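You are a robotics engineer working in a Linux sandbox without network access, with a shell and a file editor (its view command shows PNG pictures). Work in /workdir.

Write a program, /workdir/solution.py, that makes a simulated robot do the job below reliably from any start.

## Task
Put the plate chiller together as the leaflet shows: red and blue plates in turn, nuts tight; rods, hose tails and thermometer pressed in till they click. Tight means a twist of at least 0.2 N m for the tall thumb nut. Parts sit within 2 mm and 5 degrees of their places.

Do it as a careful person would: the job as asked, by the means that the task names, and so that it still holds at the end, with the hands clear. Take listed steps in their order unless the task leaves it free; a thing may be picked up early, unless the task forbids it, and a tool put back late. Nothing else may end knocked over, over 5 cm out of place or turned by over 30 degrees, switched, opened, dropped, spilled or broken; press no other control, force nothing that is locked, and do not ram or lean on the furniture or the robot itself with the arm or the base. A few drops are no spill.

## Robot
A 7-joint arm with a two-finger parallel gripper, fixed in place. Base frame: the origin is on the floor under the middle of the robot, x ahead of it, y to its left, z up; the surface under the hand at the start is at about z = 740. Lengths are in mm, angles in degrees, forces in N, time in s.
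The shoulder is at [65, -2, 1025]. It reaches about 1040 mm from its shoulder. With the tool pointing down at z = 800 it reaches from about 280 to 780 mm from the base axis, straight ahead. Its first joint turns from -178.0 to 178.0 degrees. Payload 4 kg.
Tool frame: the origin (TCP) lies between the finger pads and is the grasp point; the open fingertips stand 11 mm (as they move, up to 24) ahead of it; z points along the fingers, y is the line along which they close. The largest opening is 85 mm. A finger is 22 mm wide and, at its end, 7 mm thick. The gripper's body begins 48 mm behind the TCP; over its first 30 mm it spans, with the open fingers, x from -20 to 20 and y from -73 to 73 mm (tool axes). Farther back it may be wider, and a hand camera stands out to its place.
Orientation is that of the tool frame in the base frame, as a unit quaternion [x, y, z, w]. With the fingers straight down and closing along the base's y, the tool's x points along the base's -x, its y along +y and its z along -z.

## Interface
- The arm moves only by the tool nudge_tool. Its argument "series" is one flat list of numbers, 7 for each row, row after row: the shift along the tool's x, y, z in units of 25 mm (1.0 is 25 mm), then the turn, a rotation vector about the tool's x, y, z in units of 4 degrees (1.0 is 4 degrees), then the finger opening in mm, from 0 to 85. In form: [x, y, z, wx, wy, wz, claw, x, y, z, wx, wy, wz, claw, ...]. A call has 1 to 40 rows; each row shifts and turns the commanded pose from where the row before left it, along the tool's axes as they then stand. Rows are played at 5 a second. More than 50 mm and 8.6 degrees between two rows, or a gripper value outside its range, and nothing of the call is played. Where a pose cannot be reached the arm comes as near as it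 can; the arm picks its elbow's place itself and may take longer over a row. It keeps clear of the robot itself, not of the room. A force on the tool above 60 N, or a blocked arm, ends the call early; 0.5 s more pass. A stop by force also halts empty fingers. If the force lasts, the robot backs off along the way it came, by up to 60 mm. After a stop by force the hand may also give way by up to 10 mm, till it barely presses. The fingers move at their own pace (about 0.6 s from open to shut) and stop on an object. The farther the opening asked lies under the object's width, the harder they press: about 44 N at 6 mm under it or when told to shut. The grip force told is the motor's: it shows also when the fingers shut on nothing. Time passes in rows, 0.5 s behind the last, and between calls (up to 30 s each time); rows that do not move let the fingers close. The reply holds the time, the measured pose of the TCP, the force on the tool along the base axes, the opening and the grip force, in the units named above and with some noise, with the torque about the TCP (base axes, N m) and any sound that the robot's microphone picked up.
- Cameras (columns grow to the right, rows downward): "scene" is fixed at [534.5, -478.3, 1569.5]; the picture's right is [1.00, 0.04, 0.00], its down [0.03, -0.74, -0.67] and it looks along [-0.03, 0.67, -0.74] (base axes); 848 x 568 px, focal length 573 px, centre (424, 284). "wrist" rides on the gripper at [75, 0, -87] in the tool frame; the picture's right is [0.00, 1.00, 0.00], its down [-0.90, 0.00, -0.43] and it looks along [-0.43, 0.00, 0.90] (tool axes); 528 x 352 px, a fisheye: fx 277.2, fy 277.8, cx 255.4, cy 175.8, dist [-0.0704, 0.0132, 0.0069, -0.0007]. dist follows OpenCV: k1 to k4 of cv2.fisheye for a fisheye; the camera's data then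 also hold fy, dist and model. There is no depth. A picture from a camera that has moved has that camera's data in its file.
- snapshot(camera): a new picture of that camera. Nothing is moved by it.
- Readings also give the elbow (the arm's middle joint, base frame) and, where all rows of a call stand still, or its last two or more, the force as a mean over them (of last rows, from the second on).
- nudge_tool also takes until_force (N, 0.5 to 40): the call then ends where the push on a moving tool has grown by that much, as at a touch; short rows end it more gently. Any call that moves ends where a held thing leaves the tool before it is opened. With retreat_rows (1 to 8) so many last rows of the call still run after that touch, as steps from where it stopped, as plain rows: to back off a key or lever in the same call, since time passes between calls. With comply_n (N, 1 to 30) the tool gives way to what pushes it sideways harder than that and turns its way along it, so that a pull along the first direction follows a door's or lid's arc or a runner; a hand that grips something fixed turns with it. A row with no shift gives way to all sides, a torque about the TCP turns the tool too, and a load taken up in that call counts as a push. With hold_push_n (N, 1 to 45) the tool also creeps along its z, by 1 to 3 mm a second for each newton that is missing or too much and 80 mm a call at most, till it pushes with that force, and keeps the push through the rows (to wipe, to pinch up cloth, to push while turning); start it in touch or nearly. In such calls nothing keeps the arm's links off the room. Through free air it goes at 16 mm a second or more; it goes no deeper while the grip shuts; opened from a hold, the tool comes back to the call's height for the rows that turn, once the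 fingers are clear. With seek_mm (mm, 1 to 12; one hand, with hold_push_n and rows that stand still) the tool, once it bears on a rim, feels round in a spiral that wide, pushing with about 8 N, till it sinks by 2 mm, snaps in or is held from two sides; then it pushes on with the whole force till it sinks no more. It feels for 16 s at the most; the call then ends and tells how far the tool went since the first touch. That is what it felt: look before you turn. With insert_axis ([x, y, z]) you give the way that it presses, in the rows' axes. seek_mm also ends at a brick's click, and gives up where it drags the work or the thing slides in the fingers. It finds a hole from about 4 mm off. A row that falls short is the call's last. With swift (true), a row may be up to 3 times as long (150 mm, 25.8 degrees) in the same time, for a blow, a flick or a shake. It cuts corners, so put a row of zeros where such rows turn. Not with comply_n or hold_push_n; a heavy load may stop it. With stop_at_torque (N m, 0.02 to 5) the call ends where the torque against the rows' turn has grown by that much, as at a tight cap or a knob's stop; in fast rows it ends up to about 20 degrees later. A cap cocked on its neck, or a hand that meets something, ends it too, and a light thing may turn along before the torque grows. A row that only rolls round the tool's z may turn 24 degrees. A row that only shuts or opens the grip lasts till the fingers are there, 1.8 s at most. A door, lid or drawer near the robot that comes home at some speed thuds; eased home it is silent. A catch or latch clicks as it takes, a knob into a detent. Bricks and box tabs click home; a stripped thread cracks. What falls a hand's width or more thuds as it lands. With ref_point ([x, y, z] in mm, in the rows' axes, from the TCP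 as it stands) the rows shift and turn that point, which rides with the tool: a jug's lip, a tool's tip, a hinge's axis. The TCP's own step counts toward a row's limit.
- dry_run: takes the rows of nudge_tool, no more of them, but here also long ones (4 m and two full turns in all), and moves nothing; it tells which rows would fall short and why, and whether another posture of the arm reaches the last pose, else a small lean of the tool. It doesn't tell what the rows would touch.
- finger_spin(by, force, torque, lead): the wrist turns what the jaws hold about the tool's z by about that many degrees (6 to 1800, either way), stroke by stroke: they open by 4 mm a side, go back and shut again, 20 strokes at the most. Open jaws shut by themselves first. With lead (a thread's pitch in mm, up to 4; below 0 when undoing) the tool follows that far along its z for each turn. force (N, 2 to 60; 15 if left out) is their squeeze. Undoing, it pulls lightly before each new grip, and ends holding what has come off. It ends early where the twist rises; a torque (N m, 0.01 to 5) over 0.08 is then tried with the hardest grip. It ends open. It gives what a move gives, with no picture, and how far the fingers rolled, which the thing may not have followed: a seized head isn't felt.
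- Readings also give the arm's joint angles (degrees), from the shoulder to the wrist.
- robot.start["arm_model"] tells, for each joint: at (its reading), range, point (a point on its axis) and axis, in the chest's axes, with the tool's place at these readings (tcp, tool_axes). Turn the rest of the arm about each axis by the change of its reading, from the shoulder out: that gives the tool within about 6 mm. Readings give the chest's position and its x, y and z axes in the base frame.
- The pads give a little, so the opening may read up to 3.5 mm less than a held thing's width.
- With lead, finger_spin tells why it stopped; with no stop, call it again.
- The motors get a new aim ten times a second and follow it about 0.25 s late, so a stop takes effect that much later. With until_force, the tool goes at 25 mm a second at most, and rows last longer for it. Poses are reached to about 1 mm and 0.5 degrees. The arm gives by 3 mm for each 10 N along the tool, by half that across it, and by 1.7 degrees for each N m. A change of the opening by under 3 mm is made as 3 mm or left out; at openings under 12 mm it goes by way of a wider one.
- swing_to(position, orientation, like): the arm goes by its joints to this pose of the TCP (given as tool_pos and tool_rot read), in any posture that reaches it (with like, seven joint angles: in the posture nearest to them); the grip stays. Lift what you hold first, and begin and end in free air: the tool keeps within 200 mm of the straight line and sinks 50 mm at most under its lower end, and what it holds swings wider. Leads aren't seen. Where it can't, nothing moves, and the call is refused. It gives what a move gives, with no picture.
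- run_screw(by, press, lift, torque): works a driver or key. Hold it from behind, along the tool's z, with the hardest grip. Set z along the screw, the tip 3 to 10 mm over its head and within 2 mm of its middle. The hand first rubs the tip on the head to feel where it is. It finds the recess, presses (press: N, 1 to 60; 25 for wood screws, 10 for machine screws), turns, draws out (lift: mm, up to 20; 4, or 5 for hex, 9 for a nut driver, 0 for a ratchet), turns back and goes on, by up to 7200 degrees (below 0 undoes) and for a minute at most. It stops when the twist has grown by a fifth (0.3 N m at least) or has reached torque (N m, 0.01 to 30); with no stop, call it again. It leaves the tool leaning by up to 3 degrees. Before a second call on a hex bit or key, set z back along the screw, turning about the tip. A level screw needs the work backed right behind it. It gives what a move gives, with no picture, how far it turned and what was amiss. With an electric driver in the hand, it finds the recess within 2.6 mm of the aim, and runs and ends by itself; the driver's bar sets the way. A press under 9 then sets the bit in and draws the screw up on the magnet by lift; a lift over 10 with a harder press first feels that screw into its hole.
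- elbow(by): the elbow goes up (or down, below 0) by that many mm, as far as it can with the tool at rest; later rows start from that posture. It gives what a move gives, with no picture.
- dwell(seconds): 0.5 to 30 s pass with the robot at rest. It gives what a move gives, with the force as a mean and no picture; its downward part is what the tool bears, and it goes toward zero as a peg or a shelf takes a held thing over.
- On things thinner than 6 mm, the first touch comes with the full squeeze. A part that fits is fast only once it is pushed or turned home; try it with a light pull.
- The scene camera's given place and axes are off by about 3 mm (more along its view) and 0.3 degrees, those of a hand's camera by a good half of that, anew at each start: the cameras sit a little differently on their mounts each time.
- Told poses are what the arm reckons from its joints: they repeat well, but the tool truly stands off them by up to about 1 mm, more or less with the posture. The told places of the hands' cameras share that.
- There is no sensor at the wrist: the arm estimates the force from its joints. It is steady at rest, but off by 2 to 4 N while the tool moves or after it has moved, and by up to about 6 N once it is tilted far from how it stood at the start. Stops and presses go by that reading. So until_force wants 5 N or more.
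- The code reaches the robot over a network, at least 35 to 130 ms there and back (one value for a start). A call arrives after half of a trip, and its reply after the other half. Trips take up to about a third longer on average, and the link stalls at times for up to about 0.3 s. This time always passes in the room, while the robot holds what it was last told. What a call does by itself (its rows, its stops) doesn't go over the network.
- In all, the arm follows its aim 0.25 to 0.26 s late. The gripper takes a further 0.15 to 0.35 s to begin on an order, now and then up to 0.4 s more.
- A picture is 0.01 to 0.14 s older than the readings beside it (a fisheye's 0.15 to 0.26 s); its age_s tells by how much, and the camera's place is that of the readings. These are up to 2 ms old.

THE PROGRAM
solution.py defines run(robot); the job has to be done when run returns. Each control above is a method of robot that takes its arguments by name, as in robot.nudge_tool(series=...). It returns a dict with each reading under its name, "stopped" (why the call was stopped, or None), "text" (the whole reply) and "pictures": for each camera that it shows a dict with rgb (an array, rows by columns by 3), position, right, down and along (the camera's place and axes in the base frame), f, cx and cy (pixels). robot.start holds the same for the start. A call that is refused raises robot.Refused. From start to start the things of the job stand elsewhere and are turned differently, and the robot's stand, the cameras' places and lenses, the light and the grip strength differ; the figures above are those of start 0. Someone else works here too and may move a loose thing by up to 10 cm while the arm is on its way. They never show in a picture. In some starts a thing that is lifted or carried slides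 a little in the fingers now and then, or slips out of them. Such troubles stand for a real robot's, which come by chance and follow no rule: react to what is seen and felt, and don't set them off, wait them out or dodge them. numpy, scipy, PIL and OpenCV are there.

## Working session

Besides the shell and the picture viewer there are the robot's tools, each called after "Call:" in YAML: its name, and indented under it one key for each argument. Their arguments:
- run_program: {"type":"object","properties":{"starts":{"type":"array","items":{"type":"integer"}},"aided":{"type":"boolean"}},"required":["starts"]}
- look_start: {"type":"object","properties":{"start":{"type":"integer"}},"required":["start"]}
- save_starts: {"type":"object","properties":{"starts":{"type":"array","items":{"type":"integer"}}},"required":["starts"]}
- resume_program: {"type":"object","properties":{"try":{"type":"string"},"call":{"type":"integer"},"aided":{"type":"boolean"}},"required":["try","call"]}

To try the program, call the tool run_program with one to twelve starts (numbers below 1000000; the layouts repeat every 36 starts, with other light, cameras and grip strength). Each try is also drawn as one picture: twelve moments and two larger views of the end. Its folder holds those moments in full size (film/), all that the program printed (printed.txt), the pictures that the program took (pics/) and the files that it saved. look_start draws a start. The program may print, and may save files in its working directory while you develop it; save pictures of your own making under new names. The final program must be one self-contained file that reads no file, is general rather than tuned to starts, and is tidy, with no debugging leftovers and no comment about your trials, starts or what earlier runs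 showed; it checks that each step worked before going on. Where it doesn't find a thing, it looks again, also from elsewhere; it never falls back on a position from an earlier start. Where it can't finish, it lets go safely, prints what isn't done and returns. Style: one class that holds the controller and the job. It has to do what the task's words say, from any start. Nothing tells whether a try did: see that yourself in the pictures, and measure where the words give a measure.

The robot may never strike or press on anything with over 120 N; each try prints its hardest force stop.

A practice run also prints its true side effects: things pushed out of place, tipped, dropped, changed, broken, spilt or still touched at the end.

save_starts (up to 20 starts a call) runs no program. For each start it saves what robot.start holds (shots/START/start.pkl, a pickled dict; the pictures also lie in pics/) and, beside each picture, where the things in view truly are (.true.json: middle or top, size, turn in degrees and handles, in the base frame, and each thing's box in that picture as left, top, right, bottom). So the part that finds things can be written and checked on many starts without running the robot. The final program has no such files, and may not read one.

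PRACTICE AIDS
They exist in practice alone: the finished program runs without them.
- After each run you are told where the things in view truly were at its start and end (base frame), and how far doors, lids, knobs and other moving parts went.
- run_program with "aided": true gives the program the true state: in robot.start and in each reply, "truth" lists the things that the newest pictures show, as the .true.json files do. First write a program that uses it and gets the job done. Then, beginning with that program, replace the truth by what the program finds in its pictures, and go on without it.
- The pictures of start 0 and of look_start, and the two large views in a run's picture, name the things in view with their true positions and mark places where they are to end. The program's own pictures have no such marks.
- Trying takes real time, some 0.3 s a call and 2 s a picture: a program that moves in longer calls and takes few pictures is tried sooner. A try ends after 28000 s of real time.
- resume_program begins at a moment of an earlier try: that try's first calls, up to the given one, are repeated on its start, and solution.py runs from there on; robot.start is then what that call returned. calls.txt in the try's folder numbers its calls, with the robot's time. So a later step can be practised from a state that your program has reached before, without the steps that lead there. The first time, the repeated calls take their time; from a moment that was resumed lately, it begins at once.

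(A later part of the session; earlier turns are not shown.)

```bash
cd /workdir; cat dev/src/30_see.py
```

```text
    # ---- Seeing

    def develop(self, picture, pos, axes, opening):
        """A wrist picture with its shades and the pixels that the hand leaves free."""
        rgb = picture['rgb']
        tone = np.log(cv2.GaussianBlur(rgb.astype(np.float32), (0, 0), 1.0) + 8).reshape(-1, 3)
        colour = np.stack([tone[:, 0] - tone[:, 1], tone[:, 2] - tone[:, 1], tone[:, 1]], 1)
        green = (colour[:, 0] < -0.08) & (colour[:, 1] < 0) & (colour[:, 1] > -0.25) & (colour[:, 2] > 4)
        if green.mean() > 0.05 or self.table_colour is None:
            self.table_colour = np.median(colour[green], 0)
        view = SimpleNamespace(eye=np.array(picture['position']), fx=picture['f'], fy=picture['fy'], cx=picture['cx'],
                               cy=picture['cy'], dist=list(picture['dist']), shades=shades(rgb, self.table_colour),
                               lens=np.array([picture['right'], picture['down'], picture['along']]).T)
        rows, columns = np.indices(rgb.shape[:2])
        view.free = np.uint8(np.hypot(columns - view.cx, rows - view.cy) < 0.97 * view.fx)
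        self.paint(view, view.free, [points @ axes.T + pos for points in hand_pieces(round(opening))[:9]], 0)
        return view

    def paint(self, view, image, point_sets, value):
        for points in point_sets:
            hull = cv2.convexHull(np.int32(np.round(project(view, self.mount, points))))
            cv2.fillConvexPoly(image, hull, value)

    def free_pixels(self, view, covering):
        free = view.free.copy()
        for part in covering:
            self.paint(view, free, [points @ part.axes.T + part.pos for points in pieces(part.kind)], 0)
        return cv2.erode(free, np.ones((3, 3), np.uint8)).astype(np.float32)

    def merged(self, views, shade, points, covering=()):
        """A shade at a sheet of points, merged over the views."""
        total, weights = np.zeros(points.shape[:2], np.float32), np.full(points.shape[:2], 1e-9, np.float32)
        for view in views:
            pixels = np.float32(project(view, self.mount, points))
            ray = camera_pose(view, self.mount)[0] - points
            weight = cv2.remap(self.free_pixels(view, covering), pixels, None, cv2.INTER_LINEAR)
            weight *= (400 * ray[..., 2] / (ray ** 2).sum(-1)) ** 3
            total += weight * cv2.remap(view.shades[shade], pixels, None, cv2.INTER_LINEAR)
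            weights += weight
        return total / weights

    def overhead(self, views, shade, height, window, cell, covering=()):
        """A shade on a level plane within the window (x, y, x, y)."""
        return self.merged(views, shade, plane(window, height, cell), covering)

    def measure_lines(self, part, view, reach, covering):
        """Where the picture shows the part's lines: their points, directions across, places that way, clearness."""
        eye = camera_pose(view, self.mount)[0]
        lines = outline(part, eye)
        local = np.concatenate([line[0] for line in lines])
        index = np.concatenate([np.full(len(line[0]), i) for i, line in enumerate(lines)])
        points = local @ part.axes.T + part.pos
        pixels = project(view, self.mount, points)
        along = project(view, self.mount, points + np.concatenate([line[1] for line in lines]) @ part.axes.T) - pixels
        across = unit(along) @ [[0, 1], [-1, 0]]
        sight = points + unit(eye - points) * np.r_[1.5, 3:90:4][:, None, None]
        seen = (sample(self.free_pixels(view, covering), pixels) > 0.9) & (gap(sight, part).min(0) > -0.25)
        for other in self.parts:
            if other is not part and other is not self.held and level_distance(other.pos, part.pos) < 130:
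                seen &= gap(sight, other).min(0) > -1.0
        steps = np.arange(-reach - 0.5, reach + 0.6, 0.5)
        zoom = max(1.0, 190 / np.linalg.norm(eye - centre(part)))
        probes = pixels[:, None] + zoom * steps[:, None] * across[:, None]
        strength = np.zeros(probes.shape[:2])
        for shade, cord in {line[2:] for line in lines}:
            use = seen & np.isin(index, [i for i, line in enumerate(lines) if line[2:] == (shade, cord)])
            side = across[use, None] * (max(1.5, 2.5 * view.fx / np.linalg.norm(eye - part.pos)) if cord else 1.0)

            def rise(name):
                return sample(view.shades[name], probes[use] - side) - sample(view.shades[name], probes[use] + side)

            if cord:
                image = view.shades[shade]
                strength[use] = (2 * sample(image, probes[use]) - sample(image, probes[use] - side)
                                 - sample(image, probes[use] + side))
            elif shade == 'any':
                strength[use] = np.sqrt(rise('light') ** 2 + 4 * rise('u') ** 2 + 4 * rise('v') ** 2)
            else:
                strength[use] = rise(shade)
        inner = strength[:, 1:-1]
        peaks = (inner >= strength[:, :-2]) & (inner > strength[:, 2:])
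        best = np.argmax(peaks * np.sqrt(np.maximum(inner, 0)) * np.exp(-(steps[1:-1] / reach) ** 2), 1) + 1
        rows = np.arange(len(best))
        before, peak, after = (strength[rows, best + i] for i in (-1, 0, 1))
        offset = steps[best] + 0.25 * np.clip((after - before) / (2 * peak - before - after + 1e-9), -1, 1)
        clear = np.clip(peak / 0.15 - 0.2, 0, 1) * peaks[rows, best - 1]
        return local[seen], across[seen] / zoom, (offset + (pixels * across).sum(1) / zoom)[seen], clear[seen]

    def fit(self, part, views, doubt=(5, 5, 0, 0, 0, 5), reach=(5, 3, 2, 2), covering=(), riders=(), calibrate=False):
        """Shifts and turns the part and its riders, each way within its doubt, till their lines lie on the pictures'."""
        scale = np.r_[doubt, np.array([3, 3, 3, 0.3, 0.3, 0.3]) * calibrate]
        group = [(member, member.pos, member.axes) for member in (part, *riders)]
        hub, mount, loose = centre(part), self.mount, np.flatnonzero(scale)

        def shifted(points, change):
            return hub + change[:3] * scale[:3] + (points - hub) @ turn(change[3:6] * scale[3:6]).T

        def misses(change):
            lens = mount + change[6:] * scale[6:]
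            return np.concatenate([(project(view, lens, shifted(points, change)) * across).sum(1) - found
                                   for view, points, across, found, _ in lines])

        change, part.match = np.zeros(12), 0.0
        for pixels in reach:
            lines = [(view, local @ axes.T + pos, *rest) for view, (member, pos, axes) in product(views, group)
                     for local, *rest in [self.measure_lines(member, view, pixels, covering)]]
            clear = np.concatenate([line[4] for line in lines])
            if len(clear) < 12:
                return 0.0
            miss = misses(change)
            slopes = np.stack([(misses(change + 0.01 * np.eye(12)[i]) - miss) / 0.01 for i in loose], 1)
            step = np.zeros(len(loose))
            for _ in range(5):
                weight = 0.4 * clear / (1 + ((miss + slopes @ step) / (0.3 * pixels)) ** 2) ** 2
                step = -np.linalg.solve(slopes.T * weight @ slopes + np.eye(len(loose)),
                                        slopes.T * weight @ miss + change[loose])
            change[loose] += step
            self.mount = mount + change[6:] * scale[6:]
            for member, pos, axes in group:
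                member.pos, member.axes = shifted(pos, change), turn(change[3:6] * scale[3:6]) @ axes
        part.match = float(np.sum(clear * np.exp(-(misses(change) / 0.9) ** 2)) / (len(clear) + 6))
        return part.match

    def views_of(self, place, views, count=3):
        """The nearest views that show the place."""
        showing = [view for view in views if sample(view.free, project(view, self.mount, place[None]))[0]]
        return sorted(showing, key=lambda view: np.linalg.norm(camera_pose(view, self.mount)[0] - place))[:count]

    def candidates(self, kind, colour, views, window, covering, count, rest, support):
        """Places where the part's shade has its shape: score, place, heading."""
        tilt, anchor = rest
        cell = 3.0 if kind in ('base', 'block', 'cover') else 2.0

        def lying(yaw):
            return resting(kind, np.zeros(2), yawed(yaw) @ turn([0, tilt, 0]), support, colour, anchor)

        image = self.overhead(views, SHADES.get(kind, colour), point_of(lying(0), 0, 0, anchor)[2], window, cell, covering)
        best, best_yaw = np.zeros(image.shape, np.float32), np.zeros(image.shape)
        for yaw in range(0, 180, 4) if kind in BOXES else range(0, 360, 20) if tilt % 180 else [0]:
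            score = cv2.filter2D(image, -1, stencil(lying(yaw), cell), borderType=cv2.BORDER_CONSTANT)
            best_yaw[score > best] = yaw
            best = np.maximum(best, score)
        best *= self.on_table(window, cell)
        for _ in range(count):
            _, score, _, (column, row) = cv2.minMaxLoc(best)
            if score > LEAST_SCORE[kind]:
                yield score, window[:2] + cell * np.array([column, row]), best_yaw[row, column]
            cv2.circle(best, (column, row), int((60 if kind in BOXES else 20) / cell), 0, -1)

    def find(self, kind, colour, views, window, count=1, rests=None, support=TABLE, covering=None):
        """Up to so many parts of a kind in the window that are not known yet, best first."""
        covering = self.parts if covering is None else covering
        found = []
        for tilt, anchor in rests or RESTS[kind]:
            round_from_above = kind not in BOXES and not tilt % 180
            turns = 1 if round_from_above else {'block': 2, 'rod': 2, 'tail': 2, 'nut': 8, 'thermometer': 12}.get(kind, 1)
            shifts = {'block': (0, -12, 12), 'rod': (0, -8, 8)}.get(kind, (0,))
            for score, place, yaw in self.candidates(kind, colour, views, window, covering, count + 1, (tilt, anchor), support):
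                near = self.views_of(np.r_[place, support + 15], views)
                trials = [resting(kind, place + shift * yawed(yaw)[:2, 0], yawed(yaw + 360 * i / turns) @ turn([0, tilt, 0]),
                                  support, colour, anchor) for i, shift in product(range(turns), shifts)]
                for part in trials if near else []:
                    if kind == 'thermometer':
                        self.fit(part, near, (5, 5, 0, 0, 0, 15), (8, 5, 3), covering)
                    self.fit(part, near, (4, 4, 0, 0, 0, 0 if round_from_above else 10), covering=covering)
                part = max(trials, key=lambda trial: trial.match)
                part.score = score
                if part.match > LEAST_MATCH[kind] and not self.is_known(part):
                    found.append(part)
        result = []
        for part in sorted(found, key=lambda part: -part.score * part.match):
            if all(level_distance(centre(part), centre(other)) > (50 if kind in BOXES else 18) for other in result):
                result.append(part)
        return result[:count]

    def fit_askew(self, part, views):
        """Fits a part that may lie at any height and slant."""
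        self.fit(part, views, (6, 6, 8, 10, 10, 10), (8, 5, 3) if part.kind in BOXES else (5, 3))
        return self.fit(part, views, (2, 2, 3, 4, 4, 4), (3, 2, 2))

    def is_known(self, part):
        return any(other.kind == part.kind and other.colour == part.colour
                   and np.linalg.norm(centre(other) - centre(part)) < 6 for other in self.parts)

    def unexplained(self, view, part):
        """The view with the part's tint only: blind off the table and where a known thing shows that tint too."""
        tint, layers = TINTS.get(part.kind, part.colour), []
        for other in self.parts:
            for index, points in enumerate(pieces(other.kind)):
                ground = BLIND if other.kind in ALIKE[tint] or other.colour == tint and other.kind != 'rack' else PLAIN
                if other.kind in SIMILAR[tint] and index < len(BOXES[other.kind]):
                    ground = SIMILAR_GROUND
                layers.append((points @ other.axes.T + other.pos, ground))
        border = np.linspace(self.table_outline, np.roll(self.table_outline, -1, 0), 30, axis=1).reshape(-1, 2)
        pixels = project(view, self.mount, border @ np.eye(2, 3) + TABLE * UP)
        grounds = cv2.erode(cv2.fillPoly(np.zeros_like(view.free), [np.int32(pixels)], PLAIN), np.ones((7, 7)))
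        for points, ground in sorted(layers, key=lambda layer: layer[0][:, 2].max()):
            self.paint(view, grounds, [points], ground)
        similar = cv2.dilate(np.uint8(grounds * view.free == SIMILAR_GROUND), np.ones((5, 5))) > 0
        shade, light = view.shades[tint].copy(), view.shades['light'][similar]
        if similar.any():
            light = light / np.median(light)
            finer = {'grey': (light - 1.2) / 0.4, 'wood': view.shades['brass'][similar] * (light > 0.5)}
            shade[similar] *= np.clip(finer.get(tint, 1), 0, 1)
        return SimpleNamespace(**{**vars(view), 'shades': {'tint': shade, 'all': np.ones_like(shade)},
                                  'free': cv2.erode(view.free * (grounds != BLIND), np.ones((3, 3)))})

    def stands_out(self, part, views):
        """How much more of the unexplained tint there is on the part than beside it."""
        def share(points):
            tint, seen = (self.merged(views, shade, (points @ part.axes.T + centre(part))[None]).mean() for shade in ('tint', 'all'))
            return tint / (0.8 * seen + 0.2)

        inside, beside, _ = probes(part.kind, part.colour)
        return share(inside) - 0.7 * share(beside)

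    def blots(self, part, views, window):
        """The places in the window that show most of the unexplained tint."""
        size = np.abs(probes(part.kind, part.colour)[0]).max()
        image = np.max([gaussian_filter(self.overhead(views, 'tint', TABLE + height, window, 4.0), size / 10)
                        for height in (10, 40, 70)], 0) * self.on_table(window, 4.0)
        least = max(0.4 * image.max(), 0.01)
        for _ in range(3):
            _, score, _, spot = cv2.minMaxLoc(image)
            if score > least:
                yield window[:2] + 4.0 * np.array(spot)
            cv2.circle(image, spot, int(size / 3), 0, -1)

    def hunt(self, part, views, place):
        """Poses near the place, at any height and slant, in which the part covers the tint and is clear of the rest."""
        inside, beside, body = probes(part.kind, part.colour)
        size, cell, random = np.abs(body).max(), 3.0, np.random.default_rng(part.searches)
        grid = np.stack([plane(around(place, 1.4 * size + 20), z, cell) for z in np.arange(TABLE - 6, TABLE + 135, cell)], 2)
        tint = np.stack([self.merged(views, 'tint', grid[:, :, level]) for level in range(grid.shape[2])], 2)
        solid = grid[..., 2] < TABLE - 1
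        for other in self.parts:
            if level_distance(other.pos, place) < 2 * size + 200:
                solid |= np.logical_or.accumulate(gap(grid, other)[..., ::-1] < -1.5, 2)[..., ::-1]

        def mean_at(volume, points):
            index = np.int32(np.round((hubs[..., None, :] + points @ np.swapaxes(axes, -1, -2) - grid[0, 0, 0]) / cell))
            x, y, z = np.moveaxis(np.clip(index, 0, np.array(volume.shape)[[1, 0, 2]] - 1), -1, 0)
            return volume[y, x, z].mean(-1)

        count = 6000
        angles = np.c_[random.uniform(0, 360, count), random.choice([tilt for tilt, _ in RESTS[part.kind]], count),
                       random.uniform(0, 360, count) * random.integers(0, 2, count)]
        axes = Rotation.from_euler('ZYX', angles, degrees=True).as_matrix()[:, None]
        hubs = np.c_[random.normal(place, size / 5 + 3, (count, 2)), TABLE + random.uniform(0, 100, count)][:, None]
        for share, keep in ((0.25, 100), (0.2, 60), (0.15, 40), (0.1, 24), (0.07, 16), (0.05, 10), (0.03, 8), (0.02, 8)):
            soft = gaussian_filter(tint, 0.4 * share * size / cell)
            scores = mean_at(soft, inside) - 0.7 * mean_at(soft, beside) - 2 * soft.max() * mean_at(solid, body)
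            best = np.argsort(-scores.max(1))[:keep]
            hubs, axes = (poses[best, scores[best].argmax(1), None] for poses in (hubs, axes))
            steps = random.normal(0, 1, (keep, 40, 6)) * np.linspace(0, 0.6 * share, 40)[:, None]
            hubs = hubs + steps[..., :3] * (size + 20)
            axes = Rotation.from_rotvec(1.5 * steps[..., 3:].reshape(-1, 3)).as_matrix().reshape(keep, 40, 3, 3) @ axes
        flips = [np.eye(3)] + [turn([180, 0, 0])] * (part.kind != 'cover')
        trials = [thing(part.kind, hub - pose @ flip @ middle(part.kind), pose @ flip, part.colour)
                  for hub, pose in zip(hubs[:, 0], axes[:, 0]) for flip in flips]
        if part.kind in ('nut', 'thermometer'):
            trials += [self.settled(resting(part.kind, hubs[0, 0], yawed(yaw) @ turn([0, tilt, 0]), TABLE))
                       for tilt in (0, 42, 80, 180) for yaw in (range(0, 360, 30) if tilt % 180 else [0])]
        return trials

    def settled(self, part):
        """The part, raised from the table to where it would come to rest on the things there."""
        points = surface(part) + np.arange(0, 110, 1.5)[:, None, None] * UP
        blocked = np.any([(gap(points, other) < -1).mean(1) > 0.04 for other in self.parts if other.kind != 'leaflet'], 0)
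        part.pos = part.pos + 1.5 * np.flatnonzero(np.r_[True, blocked])[-1] * UP
        return part

    def contact(self, part):
        """How far the part would float, and how far be inside other things; an upright one may stand in a hole or round a pin."""
        points = surface(part)
        near = [other for other in self.parts if level_distance(other.pos, part.pos) < 300]
        gaps = np.min([points[:, 2] - TABLE] + [gap(points, other) for other in near], 0)
        floating = min([gaps.min()] + [gap(surface(other), part).min() for other in near])
        return floating, -np.percentile(gaps, 30 if part.axes[2, 2] > 0.97 else 0)

    def on_table(self, window, cell):
        mask = np.zeros(plane(window, 0, cell).shape[:2], np.uint8)
        cv2.fillConvexPoly(mask, np.int32((self.table_outline - window[:2]) / cell), 1)
        return cv2.dilate(mask, np.ones((7, 7), np.uint8))

    def find_table(self, views):
        window = around(self.shoulder, 1000)
        green = np.uint8(self.overhead(views, 'table', TABLE, window, 5.0) > 0.6)
        green = cv2.morphologyEx(cv2.morphologyEx(green, cv2.MORPH_OPEN, np.ones((3, 3))), cv2.MORPH_CLOSE, np.ones((9, 9)))
        border = max(cv2.findContours(green, cv2.RETR_EXTERNAL, cv2.CHAIN_APPROX_NONE)[0], key=cv2.contourArea)
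        self.table_outline = cv2.convexHull(border)[:, 0] * 5.0 + window[:2]

    def table_window(self):
        return np.r_[self.table_outline.min(0) - 30, self.table_outline.max(0) + 30]

    def find_leaflet(self, views):
        """The leaflet, by its lower edge: a long pale strip with the table before it and at both ends."""
        window, cell = self.table_window(), 4.0
        pale = self.overhead(views, 'grey', TABLE + 8, window, cell)
        green = self.overhead(views, 'table', TABLE + 8, window, cell)
        grid = np.stack(np.meshgrid(*[np.arange(-62, 63) * cell] * 2), -1)
        best = (0, None)
        for yaw in range(0, 360, 2):
            x, y = np.moveaxis(grid @ yawed(yaw)[:2, :2], -1, 0)
            strip = (abs(x) < 210) & (y > 2) & (y < 26)
            front = (abs(x) < 210) & (y < -2) & (y > -18)
            ends = (abs(x) > 216) & (abs(x) < 240) & (abs(y) < 20)
            score = (cv2.filter2D(pale, -1, np.float32(strip / strip.sum()))
                     * cv2.filter2D(green, -1, np.float32(front / front.sum() + 0.5 * ends / ends.sum())))
            _, top, _, spot = cv2.minMaxLoc(score)
            if top > best[0]:
                best = top, thing('leaflet', np.r_[window[:2] + cell * np.array(spot), TABLE], yawed(yaw) @ turn([-28.7, 0, 0]))
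        leaflet = best[1]
        leaflet.score = best[0]
        self.fit(leaflet, self.views_of(leaflet.pos, views), (8, 8, 0, 0, 0, 3), (8, 5, 3, 2))
        return leaflet
```

```bash
cd /workdir; cat dev/src/40_look.py
```

```text
    # ---- Looking about

    def look(self):
        self.read(self.robot.dwell(seconds=0.5))
        return self.develop(self.robot.snapshot(camera='wrist')['pictures']['wrist'], self.pos, self.axes, self.opening)

    def look_at(self, place, twist=0, distance=220.0, aside=0.0):
        """A picture of the place from above, with the camera's side turned about that far from outwards."""
        azimuth = heading(place - self.shoulder)
        leaflets = [part for part in self.parts if part.kind == 'leaflet']
        for farther, turned, lean in sorted(product((0, 60, 120), range(-135, 136, 45), (0, 15, 30, 45)),
                                            key=lambda way: way[0] + abs(way[1] - twist) + 2 * way[2]):
            axes = facing(azimuth + turned, lean)
            eye = place - axes @ ((distance + farther) * np.array([-0.24, 0, 0.97]) + [0, aside, 0])
            pos = self.within_reach(eye - axes @ CAMERA_AT, axes)
            if (np.linalg.norm(pos + axes @ CAMERA_AT - eye) < 50 and self.posture(pos, axes) is not None
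                    and self.room(pos, axes, 85, self.load()) > 20 and pos[2] > TABLE + 90
                    and all(gap(np.linspace(place, eye, 80), leaflet).min() > 5 for leaflet in leaflets)):
                self.travel(pos, axes, None if self.held else 85)
                return self.look()
        raise RuntimeError('there is no free view of the place')

    def sector(self):
        """The directions from the arm's column between which the scene camera shows the green table."""
        view = self.robot.start['pictures']['scene']
        angles, radii = np.meshgrid(np.arange(-170, 171.0), np.arange(250, 800, 10.0))
        points = self.shoulder * [1, 1, 0] + np.stack([radii * np.cos(np.radians(angles)), radii * np.sin(np.radians(angles)),
                                                       np.full_like(radii, TABLE)], -1)
        x, y, z = np.moveaxis((points - view['position']) @ np.array([view['right'], view['down'], view['along']]).T, -1, 0)
        pixels = np.stack([x, y], -1) * view['f'] / np.maximum(z, 1e-3)[..., None] + [view['cx'], view['cy']]
        red, green, blue = (sample(cv2.blur(view['rgb'][..., i].astype(np.float32), (3, 3)), pixels) for i in range(3))
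        table = cv2.erode(np.uint8((green > 1.12 * red) & (green > 1.03 * blue) & (green > 30)), np.ones((3, 3))) > 0
        return np.percentile(angles[table], [1, 99]) if table.sum() > 500 else np.array([-80.0, 80.0])

    def overview(self, shift=0.0):
        """Pictures of the whole table from high up, in an outer and an inner arc."""
        low, high = self.table_sector
        views = []
        for out, height, lean, angles in ((630, 1180, 28, np.linspace(high - 18, low + 18, 4)),
                                          (400, 1150, 18, np.linspace(low + 28, high - 28, 3))):
            for angle in angles + shift:
                axes = facing(angle, lean)
                pos = self.shoulder * [1, 1, 0] + yawed(angle) @ [out, 0, height] - axes @ CAMERA_AT
                if self.table_outline is None and not views:
                    self.swing(pos, axes)
                self.travel(pos, axes, None if self.held else 85)
                views.append(self.look())
        return views

    def survey(self):
        """Finds the leaflet and the kit, and how the wrist camera sits on its mount."""
        self.table_sector = self.sector()
        self.base = self.block = self.cover = None
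        views = self.overview()
        self.find_table(views)
        self.parts = [self.find_leaflet(views)]
        for shift in (12, -12, None):
            if self.cover is None and not self.take_stock(views, KIT[:1]):
                views += self.calibrate()
            missing = self.take_stock(views)
            if not missing or shift is None:
                break
            views += self.overview(shift)
        if missing:
            print('Not seen so far:', ', '.join(missing))
        if self.base is None or self.cover is None:
            raise RuntimeError('the base or the pressure plate is not to be seen')

    def take_stock(self, views, kit=KIT):
        """Adds the parts of the kit that are not known yet; tells which are still missing."""
        missing = []
        for kind, colour, count in kit:
            def lacking():
                return count - sum(part.kind == kind and part.colour == colour for part in self.parts)

            self.parts += self.in_block(kind, views)[:lacking()]
            for rests in (RESTS.get(kind)[:1], RESTS[kind]):
                if lacking():
                    self.parts += self.find(kind, colour, views, self.table_window(), lacking(), rests,
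                                            RACK_TOP if kind == 'plate' else TABLE)
            if lacking():
                missing.append(name_of(kind, colour))
            elif kind in ('base', 'block', 'cover'):
                setattr(self, kind, next(part for part in self.parts if part.kind == kind))
        self.parts = [part for part in self.parts if part.kind != 'rack']
        for colour in SOCKETS:
            plates = [part for part in self.parts if part.kind == 'plate' and part.colour == colour]
            if plates:
                ends = max(product(plates, plates), key=lambda pair: level_distance(pair[0].pos, pair[1].pos))
                self.parts.append(resting('rack', (ends[0].pos + ends[1].pos) / 2, plates[0].axes, TABLE, colour))
        return missing

    def in_block(self, kind, views):
        """The rods or the thermometer that stand in holes of the block and are not known yet, best first."""
        found = [thing(kind, point_of(self.block, *hole), self.block.axes) for hole in BLOCK_HOLES.get(kind, []) if self.block]
        for part in found:
            near = self.views_of(centre(part), views)
            if near:
                self.fit(part, near, (1.5, 1.5, 0, 0, 0, 0) if kind == 'rod' else (4, 4, 1, 2, 2, 0))
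        return sorted((part for part in found if part.match > LEAST_MATCH[kind] and not self.is_known(part)),
                      key=lambda part: -part.match)

    def calibrate(self):
        """Looks at the pressure plate from three sides; what the views disagree on is the camera's offset."""
        for _ in range(3):
            views = [self.look_at(self.cover.pos, twist, distance) for twist, distance in ((-90, 215), (0, 280), (90, 215))]
            mount = self.mount
            if self.fit(self.cover, views, reach=(8, 6, 4, 3, 2, 2), calibrate=True) > 0.5:
                return views
            self.mount = mount
            self.search(self.cover)
        raise RuntimeError('the views of the pressure plate do not agree')

    def confirm(self, part, view, riders=()):
        """Sharpens the place of the part and its riders from a new picture, if it is still about where it was."""
        before = thing(part.kind, part.pos, part.axes)
        round_from_above = abs(part.axes[2, 2]) > 0.99 and part.kind not in BOXES
        doubt = (3, 3, 0, 0, 0, 0 if round_from_above else 1 if riders else 4)
        for reach in ((5, 3, 2, 2), (10, 7, 4, 3, 2, 2)):
            match = self.fit(part, [view], doubt, reach, [self.held] if self.held else [], riders)
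            if match > LEAST_MATCH[part.kind] and np.linalg.norm(part.pos - before.pos) < 6:
                return True
            self.carry_along(part, before, riders)
        return False

    def search(self, part):
        """Finds a part that was moved or dropped: round its last place, else on the whole table; then from close by."""
        place = np.r_[centre(part)[:2], TABLE + 15]
        self.parts = [other for other in self.parts if other is not part]
        try:
            views = self.views_round(place, (-70, 70), 290)
            found = self.find_anywhere(part, views, around(place, 230), min(0.12 + 0.06 * part.searches, 0.3))
            if found is None:
                views += self.overview(part.searches % 3 * 8 - 8)
                found = self.find_anywhere(part, views, self.table_window(), 0.05)
            if found is not None and (found.score < 0.35 or part.searches or level_distance(centre(found), place) > 60):
                place = centre(found)
                views = self.views_round(place, (-100, 0, 100), 250 if part.kind in BOXES else 205)
                found = self.find_anywhere(part, views, around(place, 130 if part.kind in BOXES else 70), 0.1)
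            if found is None:
                part.pos = part.pos + 120 * yawed(137 * part.searches)[:, 0]
                raise RuntimeError(f'a {name_of(part.kind, part.colour)} is not to be seen')
            lift = 0 if found.axes[2, 2] > 0.97 else np.clip(self.contact(found)[1], 0, 3)
            part.pos, part.axes, part.match, part.seen = found.pos + lift * UP, found.axes, found.match, True
        finally:
            part.searches += 1
            self.parts.append(part)

    def views_round(self, place, twists, distance):
        """Pictures of a place from several sides, as far as the camera gets there."""
        views = []
        for twist in twists:
            try:
                views.append(self.look_at(place, twist, distance))
            except RuntimeError:
                self.back_off()
        return views

    def find_anywhere(self, part, views, window, least):
        """The best find of a lost part: on the table or a rack, in a hole, or anyhow on other things."""
        kind, colour = part.kind, part.colour
        if self.block is not None:
            self.refind_block(views)
        odd = [self.unexplained(view, part) for view in views]
        found = self.find(kind, colour, views, window, 2) + self.in_block(kind, views)
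        found += self.find(kind, colour, views, window, 2, support=RACK_TOP, covering=[]) if kind == 'plate' else []
        trials = [copy(trial) for trial in found]
        if self.seat is not None and self.seat.kind == kind:
            trials += [thing(kind, self.seat.pos + rise * UP, self.seat.axes, colour) for rise in (0, 6)]
        for place in self.blots(part, odd, window):
            near = self.views_of(np.r_[place, TABLE + 40], odd, 4)
            trials += self.hunt(part, near, place) if near else []
        for trial in found:
            trial.match *= 1.2
        for trial in trials:
            near = self.views_of(centre(trial), views, 4)
            if near and self.fit_askew(trial, near) > 0.8 * LEAST_MATCH[kind]:
                found.append(trial)
        for trial in found:
            trial.score = trial.match * self.stands_out(trial, odd) / max(1, max(self.contact(trial)) / 3)
        found = [trial for trial in found if trial.score > least and not self.is_known(trial)]
        return max(found, key=lambda trial: trial.score, default=None)

    def refind_block(self, views):
        others = [part for part in self.parts if part.kind == 'leaflet']
        for block in self.find('block', None, views, around(self.block.pos, 230), covering=others):
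            self.carry_along(self.block, block, [part for part in self.parts if part.kind in BLOCK_HOLES and not part.fixed
                                                 and gap(part.pos + UP, self.block) < 0])

    def carry_along(self, holder, now, riders):
        """Moves the holder to its new pose, and what rides on it likewise."""
        rotation, origin = turn(turn_vector(now.axes @ holder.axes.T)), holder.pos
        for part in [holder] + [rider for rider in riders if rider is not holder]:
            part.pos, part.axes = now.pos + rotation @ (part.pos - origin), rotation @ part.axes

    def sight_chiller(self, view):
        """Sharpens where the chiller stands; if it is not there any more, finds it again and tells so."""
        riders = [part for part in self.parts if part.fixed]
        showing = [part for part in riders if part.kind in ('cover', 'nut')]
        before, back = copy(self.base), (self.aim, self.aim_axes, self.claw)
        if self.confirm(self.base, view, showing):
            now = copy(self.base)
            self.carry_along(self.base, before, showing)
            self.carry_along(self.base, now, riders)
            return True
        views = [self.look_at(before.pos, 0, 330, aside) for aside in (-120, 120)]
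        self.carry_along(self.base, self.find_chiller(views, riders), riders)
        if level_distance(self.base.pos, before.pos) > 3 or angle_between(self.base.axes[:, 0], before.axes[:, 0]) > 2:
            return False
        self.travel(*back)
        return True

    def find_chiller(self, views, riders):
        """Where the base stands, with all that is on it already."""
        before, found = copy(self.base), []
        covering = [part for part in self.parts if part.kind == 'leaflet']
        for score, place, yaw in self.candidates('base', None, views, around(before.pos, 280), covering, 3,
                                                 RESTS['base'][0], TABLE):
            trial = thing('base', np.r_[place, TABLE], before.axes @ yawed(wrap(yaw - heading(before.axes[:, 0]), 180)))
            self.carry_along(self.base, trial, riders)
            if self.fit(self.base, views) > LEAST_MATCH['base']:
                found.append((score * self.base.match, copy(self.base)))
            self.carry_along(self.base, trial, [])
            self.carry_along(self.base, before, riders)
        if not found:
            raise RuntimeError('the base is not to be seen')
        return max(found, key=lambda find: find[0])[1]

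    def sight_cover(self):
        """Measures from two sides how the pressure plate lies on the stack."""
        views = [self.look_at(self.cover.pos, twist, 200) for twist in (-90, 90)]
        if self.sight_chiller(views[0]):
            self.fit(self.base, views, (2, 2, 0, 0, 0, 1), riders=[self.cover])
            self.fit(self.base, views, (1, 1, 0, 0, 0, 1))
            self.fit(self.cover, views, (1.5, 1.5, 2, 0, 0, 1))

    def sight_hold(self, view):
        """Measures how the part sits in the fingers, where it may have slid down."""
        part = self.held
        doubt = HOLD_DOUBT[part.kind]
        trials = [thing(part.kind, part.pos - slide * UP, part.axes, part.colour) for slide in range(0, 19, 3)]
        for trial in trials:
            self.fit(trial, [view], doubt)
        best = max(trials, key=lambda trial: trial.match - 0.002 * np.linalg.norm(trial.pos - part.pos))
        part.match = best.match
        if best.match > 0.2:
            part.pos, part.axes = best.pos, best.axes
            self.hold(part)
```

```bash
cd /workdir; cat dev/src/50_grip.py
```

```text
    # ---- Gripping

    def rated(self, part, pos, axes, width, cost, give=4.0):
        """The grip at that pose with the opening to come with, or None where there is no room or reach for it."""
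        joints = self.posture(pos, axes) if axes[2, 2] < -0.49 else None
        if joints is None or gap(hand_points(pos, axes, width + 1), part).min() < -1.5:
            return None
        ignore = [part] + [other for other in self.parts if other.kind == 'rack' and part.kind == 'plate']
        need = 1.5 + 1.5 * part.misses
        for spare in (3.5,) if width == END_GRIPS['plate'][0] else (16, 9, 7):
            room = self.room(pos, axes, width + spare, ignore=ignore)
            if room > need:
                room = min([room, self.room(pos, axes, width, ignore=ignore)]
                           + [self.room(pos - back * axes[:, 2], axes, width + spare, ignore=ignore) for back in (20, 45, 70)])
            if room > need:
                cost += 0.6 * max(0, 10 - room) + 0.5 * (16 - spare)
                cost += abs(joints[6]) / 50 + abs(joints[4]) / 40 + max(0, 30 - joints[5]) / 8
                return SimpleNamespace(pos=pos, axes=axes, width=width, opening=width + spare, give=give, cost=cost)
        return None

    def end_grips(self, part):
        """Grips from the part's upper end, with which it can be put in its place; the best first."""
        width, deepest, shallowest, most = END_GRIPS[part.kind]
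        slanted = [(slant, 0) for slant in (-8, 8, -16, 16) if abs(slant) <= most]
        shifted = [(0, shift) for shift in (-8, 8, -16, 16) if part.kind == 'plate']
        grips = []
        for ways in ([(0, 0)], slanted + shifted) if part.axes[2, 2] > 0.3 else ():
            for turned, (slant, shift) in product(range(0, 360, 180 if part.kind == 'plate' else 15), ways):
                axes = part.axes @ facing(turned, slant)
                for tips in np.arange(deepest, shallowest + 0.1, 2):
                    pos = point_of(part, shift, 0, tips + 8) - axes[:, 2] * (fingertip(width) - 8)
                    cost = tips - deepest + abs(slant + shift) / 4 + (part.kind == 'cover') * abs(wrap(turned, 180)) / 5
                    grip = self.rated(part, pos, axes, width, cost)
                    if grip is not None:
                        grips.append(grip)
                        break
            if grips:
                break
        return sorted(grips, key=lambda grip: grip.cost)

    def side_grips(self, part, least_slant=0):
        """Grips across a round part that close level, with the fingers upright or leaning; the best first."""
        level = abs(part.axes[2, 2]) > 0.98
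        yaws = range(0, 360, 30) if level else heading(part.axes[:, 2]) + np.array([0, 180])
        leans = (-50, -45, -30, 0, 30, 45, 55, 60) if level else range(-50, 61, 5)
        grips, lowest = [], surface(part)[:, 2].min()
        for (rank, (width, along)), yaw, lean in product(enumerate(SIDE_GRIPS[part.kind][:2]), yaws, leans):
            place, axes = point_of(part, 0, 0, along), facing(yaw, lean)
            if abs(slant_in(axes, part)) < least_slant:
                continue
            sin, cos = np.sin(np.radians(abs(lean))), np.cos(np.radians(lean))
            deepest = min(place[2] - lowest - 1.8, width / 2 + 3, 17)
            for depth in np.geomspace(deepest, min(0.7 * deepest, 2.5), 3):
                across = max(0, 11 - depth / (sin + cos)) * min(1, abs(lean) / 30)
                pos = place - axes @ [-np.sign(lean) * across, 0, fingertip(width) - (depth - (11 - across) * sin) / cos]
                grip = self.rated(part, pos, axes, width, abs(lean) / 10 + 2 * (deepest - depth) + 5 * rank)
                if grip is not None:
                    grips.append(grip)
                    break
        return sorted(grips, key=lambda grip: grip.cost)

    def cramped_grips(self, part):
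        """Steep grips on a part that lies close to other things, the best first; also along a tail, by its collar's crown."""
        grips, lowest = [], surface(part)[:, 2].min()
        for flip, lean, x in product((0, 180), (0, -12, 12), (0, -4, 4, -8, 8)):
            for (width, along), y in product(SIDE_GRIPS[part.kind], (0, -2, 2)):
                place, axes = point_of(part, 0, 0, along), facing(heading(part.axes[:, 2]) + flip, lean)
                depth = min(place[2] - lowest - 1.8, width / 2 + 3, 17) - (11 + x * np.sign(lean)) * abs(lean) / 57
                cost = abs(x) / 3 + abs(y) + abs(lean) / 5 + abs(along - 21) / 10
                pos = place - axes @ [x, y, fingertip(width) - depth]
                grips.append(self.rated(part, pos, axes, width, cost))
            if part.kind == 'tail':
                axes = part.axes @ turn([90, 0, 0])
                axes = turn(axes[:, 1] * (lean + np.degrees(np.arctan2(-axes[2, 0], -axes[2, 2])))) @ axes @ yawed(flip)
                pos = point_of(part, 0, 0, 20) - axes @ [0.75 * x, 0, fingertip(16) + 5.5]
                grips.append(self.rated(part, pos, axes, 16, 3 + abs(x) / 4 + abs(lean) / 5))
        return sorted(filter(None, grips), key=lambda grip: grip.cost)

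    def rough_grips(self, part):
        """Steep grips that close on a small part from any side, and may turn it; the best first."""
        grips, points = [], surface(part)
        for yaw, lean, shift, depth in product(range(0, 360, 15), (0, -15, 15), (0, -8, 8), (4, -8)):
            axes = facing(yaw, lean)
            tips = centre(part) + axes @ [shift, 0, depth]
            x, y, z = ((points - tips) @ axes).T
            between = y[(abs(x) < 11) & (z < -2)]
            if len(between) > 6 and np.ptp(between) < 55:
                width, pos = np.ptp(between), tips + axes[:, 1] * (between.min() + between.max()) / 2
                cost = abs(lean) / 5 + abs(shift) / 3 + width / 5 - depth
                grips.append(self.rated(part, pos - fingertip(width) * axes[:, 2], axes, width, cost, width - 1))
        return sorted(filter(None, grips), key=lambda grip: grip.cost)

    def face_grips(self, plate):
        """Grips on the faces of a plate that stands on edge, the best first."""
        down, grips = -plate.axes[:, 1] * np.sign(plate.axes[2, 1]), []
        for side, shift, depth in product((1, -1), (0, -12, 12), (16, 10)):
            axes = np.stack([side * np.cross(plate.axes[:, 2], down), side * plate.axes[:, 2], down], 1)
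            pos = point_of(plate, shift, 0, 2) + down * (depth - 28 - fingertip(4))
            grips.append(self.rated(plate, pos, axes, 4, abs(shift) / 4 + 16 - depth))
        return sorted(filter(None, grips), key=lambda grip: grip.cost)

    def working_grips(self, part):
        """Grips with which the part can be put in its place, the best first; a lying rod is taken aslant."""
        grips = self.end_grips(part)
        if part.kind == 'rod' and not grips:
            return self.side_grips(part, 128)
        return grips

    def take(self, part, grip):
        """Comes up to the part, looks once more from close by, grips it and lifts it."""
        way = grip.axes[:, 2]
        local = (surface(part) - grip.pos) @ grip.axes
        back = fingertip(grip.width) - local[abs(local[:, 0]) < 25, 2].min() + 12
        on_part = (grip.pos - part.pos) @ part.axes, part.axes.T @ grip.axes
        by_edges = grip.width == END_GRIPS['plate'][0]
        wide = 66 if by_edges else grip.opening
        self.travel(self.within_reach(grip.pos - way * (back + 22), grip.axes), grip.axes, wide)
        short = self.feel(self.within_reach(grip.pos - way * back, grip.axes))
        edge_on = part.kind == 'plate' and not by_edges
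        if short > 3 or not (edge_on or self.confirm(part, self.look())):
            part.seen = False
            raise RuntimeError(f'the {name_of(part.kind, part.colour)} is not where it was')
        pos, axes = point_of(part, *on_part[0]), part.axes @ on_part[1]
        self.move(pos - way * (back - 4), axes)
        if by_edges:
            self.feel(pos + max(0, 751.5 - pos[2] + fingertip(grip.width)) * UP)
            self.jaws(grip.opening)
        under = hand_points(pos, axes, grip.width)[:, 2].min() - surface(part)[:, 2].min()
        flat = part.kind in ('plate', 'rod') and 0 < under < 3
        short = self.feel(pos - 5 * UP, 5.0, 3.0) - 5 if flat else self.feel(pos)
        if short > (9 if by_edges and not flat else 3):
            part.seen, part.misses = False, part.misses + 1
            raise RuntimeError(f'the fingers met something beside the {name_of(part.kind, part.colour)}')
        self.jaws(0)
        if not -grip.give < self.opening - grip.width < 2.5:
            part.seen, part.misses = False, part.misses + 1
            self.jaws(grip.opening)
            raise RuntimeError(f'the fingers missed the {name_of(part.kind, part.colour)}')
        self.centre_in_jaws(part, pos)
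        part.misses = part.searches = 0
        self.move(*self.eased(self.aim + 20 * UP, self.aim_axes), step=10)

    def centre_in_jaws(self, part, hub):
        """The closing jaws bring that point of the part to their middle, and the part square to their pads."""
        across = self.axes[:, 1]
        axis = part.axes[:, 2 if part.kind != 'plate' or abs(part.axes[:, 2] @ across) > 0.7 else 1]
        if abs(axis @ across) > 0.7:
            square = np.cross(axis, across) * np.sign(axis @ across)
        else:
            square, hub = np.cross(across, axis) * (axis @ across), part.pos + axis * ((hub - part.pos) @ axis)
        rotation = turn(np.degrees(square))
        part.pos = hub + rotation @ (part.pos - hub) - across * ((hub - self.pos) @ across)
        part.axes = rotation @ part.axes
        self.hold(part)

    def free_spots(self, part):
        """Bare places on the table where the arm works well, the nearest to the part first."""
        spots = self.shoulder * [1, 1, 0] + np.array(list(product(range(-700, 701, 25), range(-700, 701, 25), [TABLE + 6])))
        out = np.hypot(*(spots - self.shoulder)[:, :2].T)
        spots = spots[(out > 300) & (out < 660)]
        border = np.float32(self.table_outline)
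        spots = spots[[cv2.pointPolygonTest(border, (float(x), float(y)), True) > 70 for x, y, _ in spots]]
        for other in self.parts:
            if other is not part:
                spots = spots[gap(spots, other) > (70 if other.kind == 'leaflet' else 38)]
            if other.kind == 'leaflet':
                spots = spots[(spots - other.pos) @ other.axes[:, 1] < 0]
        return sorted(spots, key=lambda spot: level_distance(spot, part.pos))[:120]

    def turning_ways(self, part):
        """Grips, each with a tilt of the tool at which to set the part down again; the best first."""
        def kept(grips):
            return [(grip.cost + 20, grip, np.degrees(np.arcsin(grip.axes[2, 0]))) for grip in grips[:3]]

        if part.kind == 'plate':
            return [(grip, [42 * np.sign(part.axes[:, 2] @ grip.axes[:, 1]), 0, 0]) for grip in self.face_grips(part)]
        grips, ways = self.side_grips(part), kept(self.cramped_grips(part)) if part.axes[2, 2] > -0.98 else []
        for rank, tilt in enumerate(SET_DOWN_TILTS[part.kind]):
            tilting = [(grip.cost + abs(lean) / 10 + 18 * rank, grip, lean)
                       for grip, side in product(grips, (1, -1) if tilt else (1,))
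                       for lean in [wrap(side * (180 - tilt) - slant_in(grip.axes, part))] if -50.5 < lean < 60.5]
            for width in {grip.width for grip in grips}:
                ways += sorted((way for way in tilting if way[1].width == width), key=lambda way: way[0])[:5]
        ways = sorted(ways or kept(self.rough_grips(part)), key=lambda way: way[0])
        return [(grip, [0, lean, 0]) for _, grip, lean in ways]

    def set_down_poses(self, part, grip, tilt, spots):
        """The tool's poses, with room and reach, from which the part is let go on the table; each with the part's pose."""
        at, held_axes = (part.pos - grip.pos) @ grip.axes, grip.axes.T @ part.axes
        load = (surface(part) - grip.pos) @ grip.axes
        for spot, turned in product(spots, (0, 30, -30, 60, -60, 90, -90, 135, -135, 180)):
            axes = facing(heading(grip.axes[:, 0]) + turned) @ turn(tilt)
            trial = resting(part.kind, spot, axes @ held_axes, TABLE, part.colour)
            pos = trial.pos - axes @ at
            fall = max(0, TABLE + 1.3 - hand_points(pos, axes, grip.width)[:, 2].min())
            if fall > (0.5 if trial.axes[2, 2] > 0.9 else 7):
                return
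            pos = pos + fall * UP
            joints = self.posture(pos, axes)
            if joints is not None and joints[3] < 128 and all(
                    self.room(pos + shift, axes, grip.width + 16, load) > (25 if part.kind == 'plate' else 10)
                    for shift in (0, 25 * UP, -40 * axes[:, 2])):
                yield pos, axes, at_rest(trial)

    def plan_turn(self, part):
        """A grip, and a pose to set the part down from, after which it is easier to take by its upper end; or None."""
        ways, spots, plans = self.turning_ways(part), self.free_spots(part), []
        others, self.parts = self.parts, [other for other in self.parts if other is not part]
        try:
            for grip, tilt in ways:
                for pos, axes, trial in islice(self.set_down_poses(part, grip, tilt, spots), 20):
                    plans.append((grip, pos, axes))
                    if part.kind == 'plate' or self.end_grips(trial):
                        return plans[-1]
                    if part.kind != 'thermometer' and trial.axes[2, 2] > -0.5 and self.side_grips(trial, 128):
                        return plans[-1]
        finally:
            self.parts = others
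        return plans[0] if plans else None

    def turn_round(self, part, grip, pos, axes):
        """Sets a part down elsewhere or stands it up, to grip it anew."""
        self.take(part, grip)
        self.travel(self.within_reach(pos + 24 * UP, axes), axes, floor=TABLE + 20)
        self.set_down(pos)

    def set_down(self, pos):
        part, width = self.held, self.opening
        self.feel(pos - 3 * UP, 5.0, 3.0)
        self.move(self.pos + 0.3 * UP)
        self.jaws(width + 16)
        self.move(self.within_reach(self.aim - 40 * self.aim_axes[:, 2], self.aim_axes), step=15)
        lies = at_rest(part)
        part.seen = angle_between(lies.axes[:, 2], part.axes[:, 2]) < 4
        part.pos, part.axes = lies.pos, lies.axes

    def draw_in(self, plates):
        """Slides plates that are out of reach along their rack, while the other plates still weigh the rack down."""
        def lacking(plate):
            return next((length for length in range(0, 300, 6)
                         if level_distance(plate.pos + length * inwards(plate), self.shoulder) < 718), 0)

        def inwards(plate):
            return plate.axes[:, 1] * np.sign(plate.axes[:, 1] @ (self.shoulder - plate.pos))

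        far = [plate for plate in plates if level_distance(plate.pos, self.shoulder) > 722]
        for plate in sorted(far, key=lacking):
            way = inwards(plate)
            ahead = [(other.pos - plate.pos) @ way - RACK_PITCH for other in plates
                     if (other.pos - plate.pos) @ way > 20 and abs((other.pos - plate.pos) @ plate.axes[:, 0]) < 170]
            length = min([max(map(lacking, far))] + ahead)
            if length > min(lacking(plate), 30) - 1:
                self.slide(plate, way, length)

    def slide(self, plate, way, length):
        """Pulls a plate along by its far edge, with fingers that lean outwards and rise a little."""
        if not self.confirm(plate, self.look_at(plate.pos)):
            plate.seen = False
            raise RuntimeError('the gasket plate is not where it was')
        ignore = [plate] + [part for part in self.parts if part.kind == 'rack' or part.kind == 'plate']
        for lean, side in product((15, 22, 29, 36, 42), (1, -1)):
            axes = facing(heading(-side * way), side * lean)
            touch = plate.pos - way * (28 + 5 * np.tan(np.radians(lean))) - 2.5 * UP - axes @ [-11 * side, 0, fingertip(60)]
            stops = [touch - 6 * way + 30 * UP, touch - 6 * way, touch + length * way + 2 * UP]
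            if all(self.posture(pos, axes) is not None and self.room(pos, axes, 60, ignore=ignore) > 5 for pos in stops):
                self.travel(stops[0], axes, 60)
                if self.feel(stops[1]) < 3:
                    plate.pos = plate.pos + way * max(0, length - self.feel(stops[2], 10.0, 5.0))
                self.move(self.aim - 4 * way + 8 * UP)
                self.move(self.aim + 30 * UP)
                return

    def loose(self, kind, colour):
        """The parts of that kind that are still to be fitted, looked for again where their place is in doubt."""
        parts = [part for part in self.parts if part.kind == kind and colour in (None, part.colour) and not part.fixed]
        for part in parts:
            if not part.seen:
                self.search(part)
        return parts

    def fetch(self, kind, colour):
        """Ends with such a part in the hand, held so that it can be put in its place; what lies on the chiller first."""
        def order(part):
            out = level_distance(part.pos, self.shoulder)
            return gap(surface(part) * [1, 1, 0] + (TABLE + 5) * UP, self.base).min() > 0, part is not turned, \
                -out if kind == 'plate' else out

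        turned = None
        for _ in range(6):
            loose = sorted(self.loose(kind, colour), key=order)
            if not loose:
                self.find_missing(kind, colour)
                continue
            if kind == 'plate':
                self.draw_in(loose)
            for group in (loose[:1], loose) if not order(loose[0])[0] else (loose,):
                for part in group:
                    for grip in self.working_grips(part):
                        return self.take(part, grip)
                turned, plan = next(((part, plan) for part in group if kind != 'cover'
                                     for plan in [self.plan_turn(part)] if plan), (None, None))
                if plan:
                    self.turn_round(turned, *plan)
                    break
            else:
                loose[0].seen, loose[0].misses = False, 0
                raise RuntimeError(f'there is no way to grip the {name_of(kind, loose[0].colour)}')
        raise RuntimeError(f'no {name_of(kind, colour)} could be taken')

    def find_missing(self, kind, colour):
        """Looks over the whole table, and on top of things, for a part that has not been seen yet."""
        for _, tint, count in (entry for entry in KIT if entry[0] == kind and colour in (None, entry[1])):
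            if sum(part.kind == kind and part.colour == tint for part in self.parts) < count:
                part = resting(kind, (self.block or self.base).pos, np.eye(3), TABLE - 60, tint)
                part.seen = False
                return self.search(part)
```

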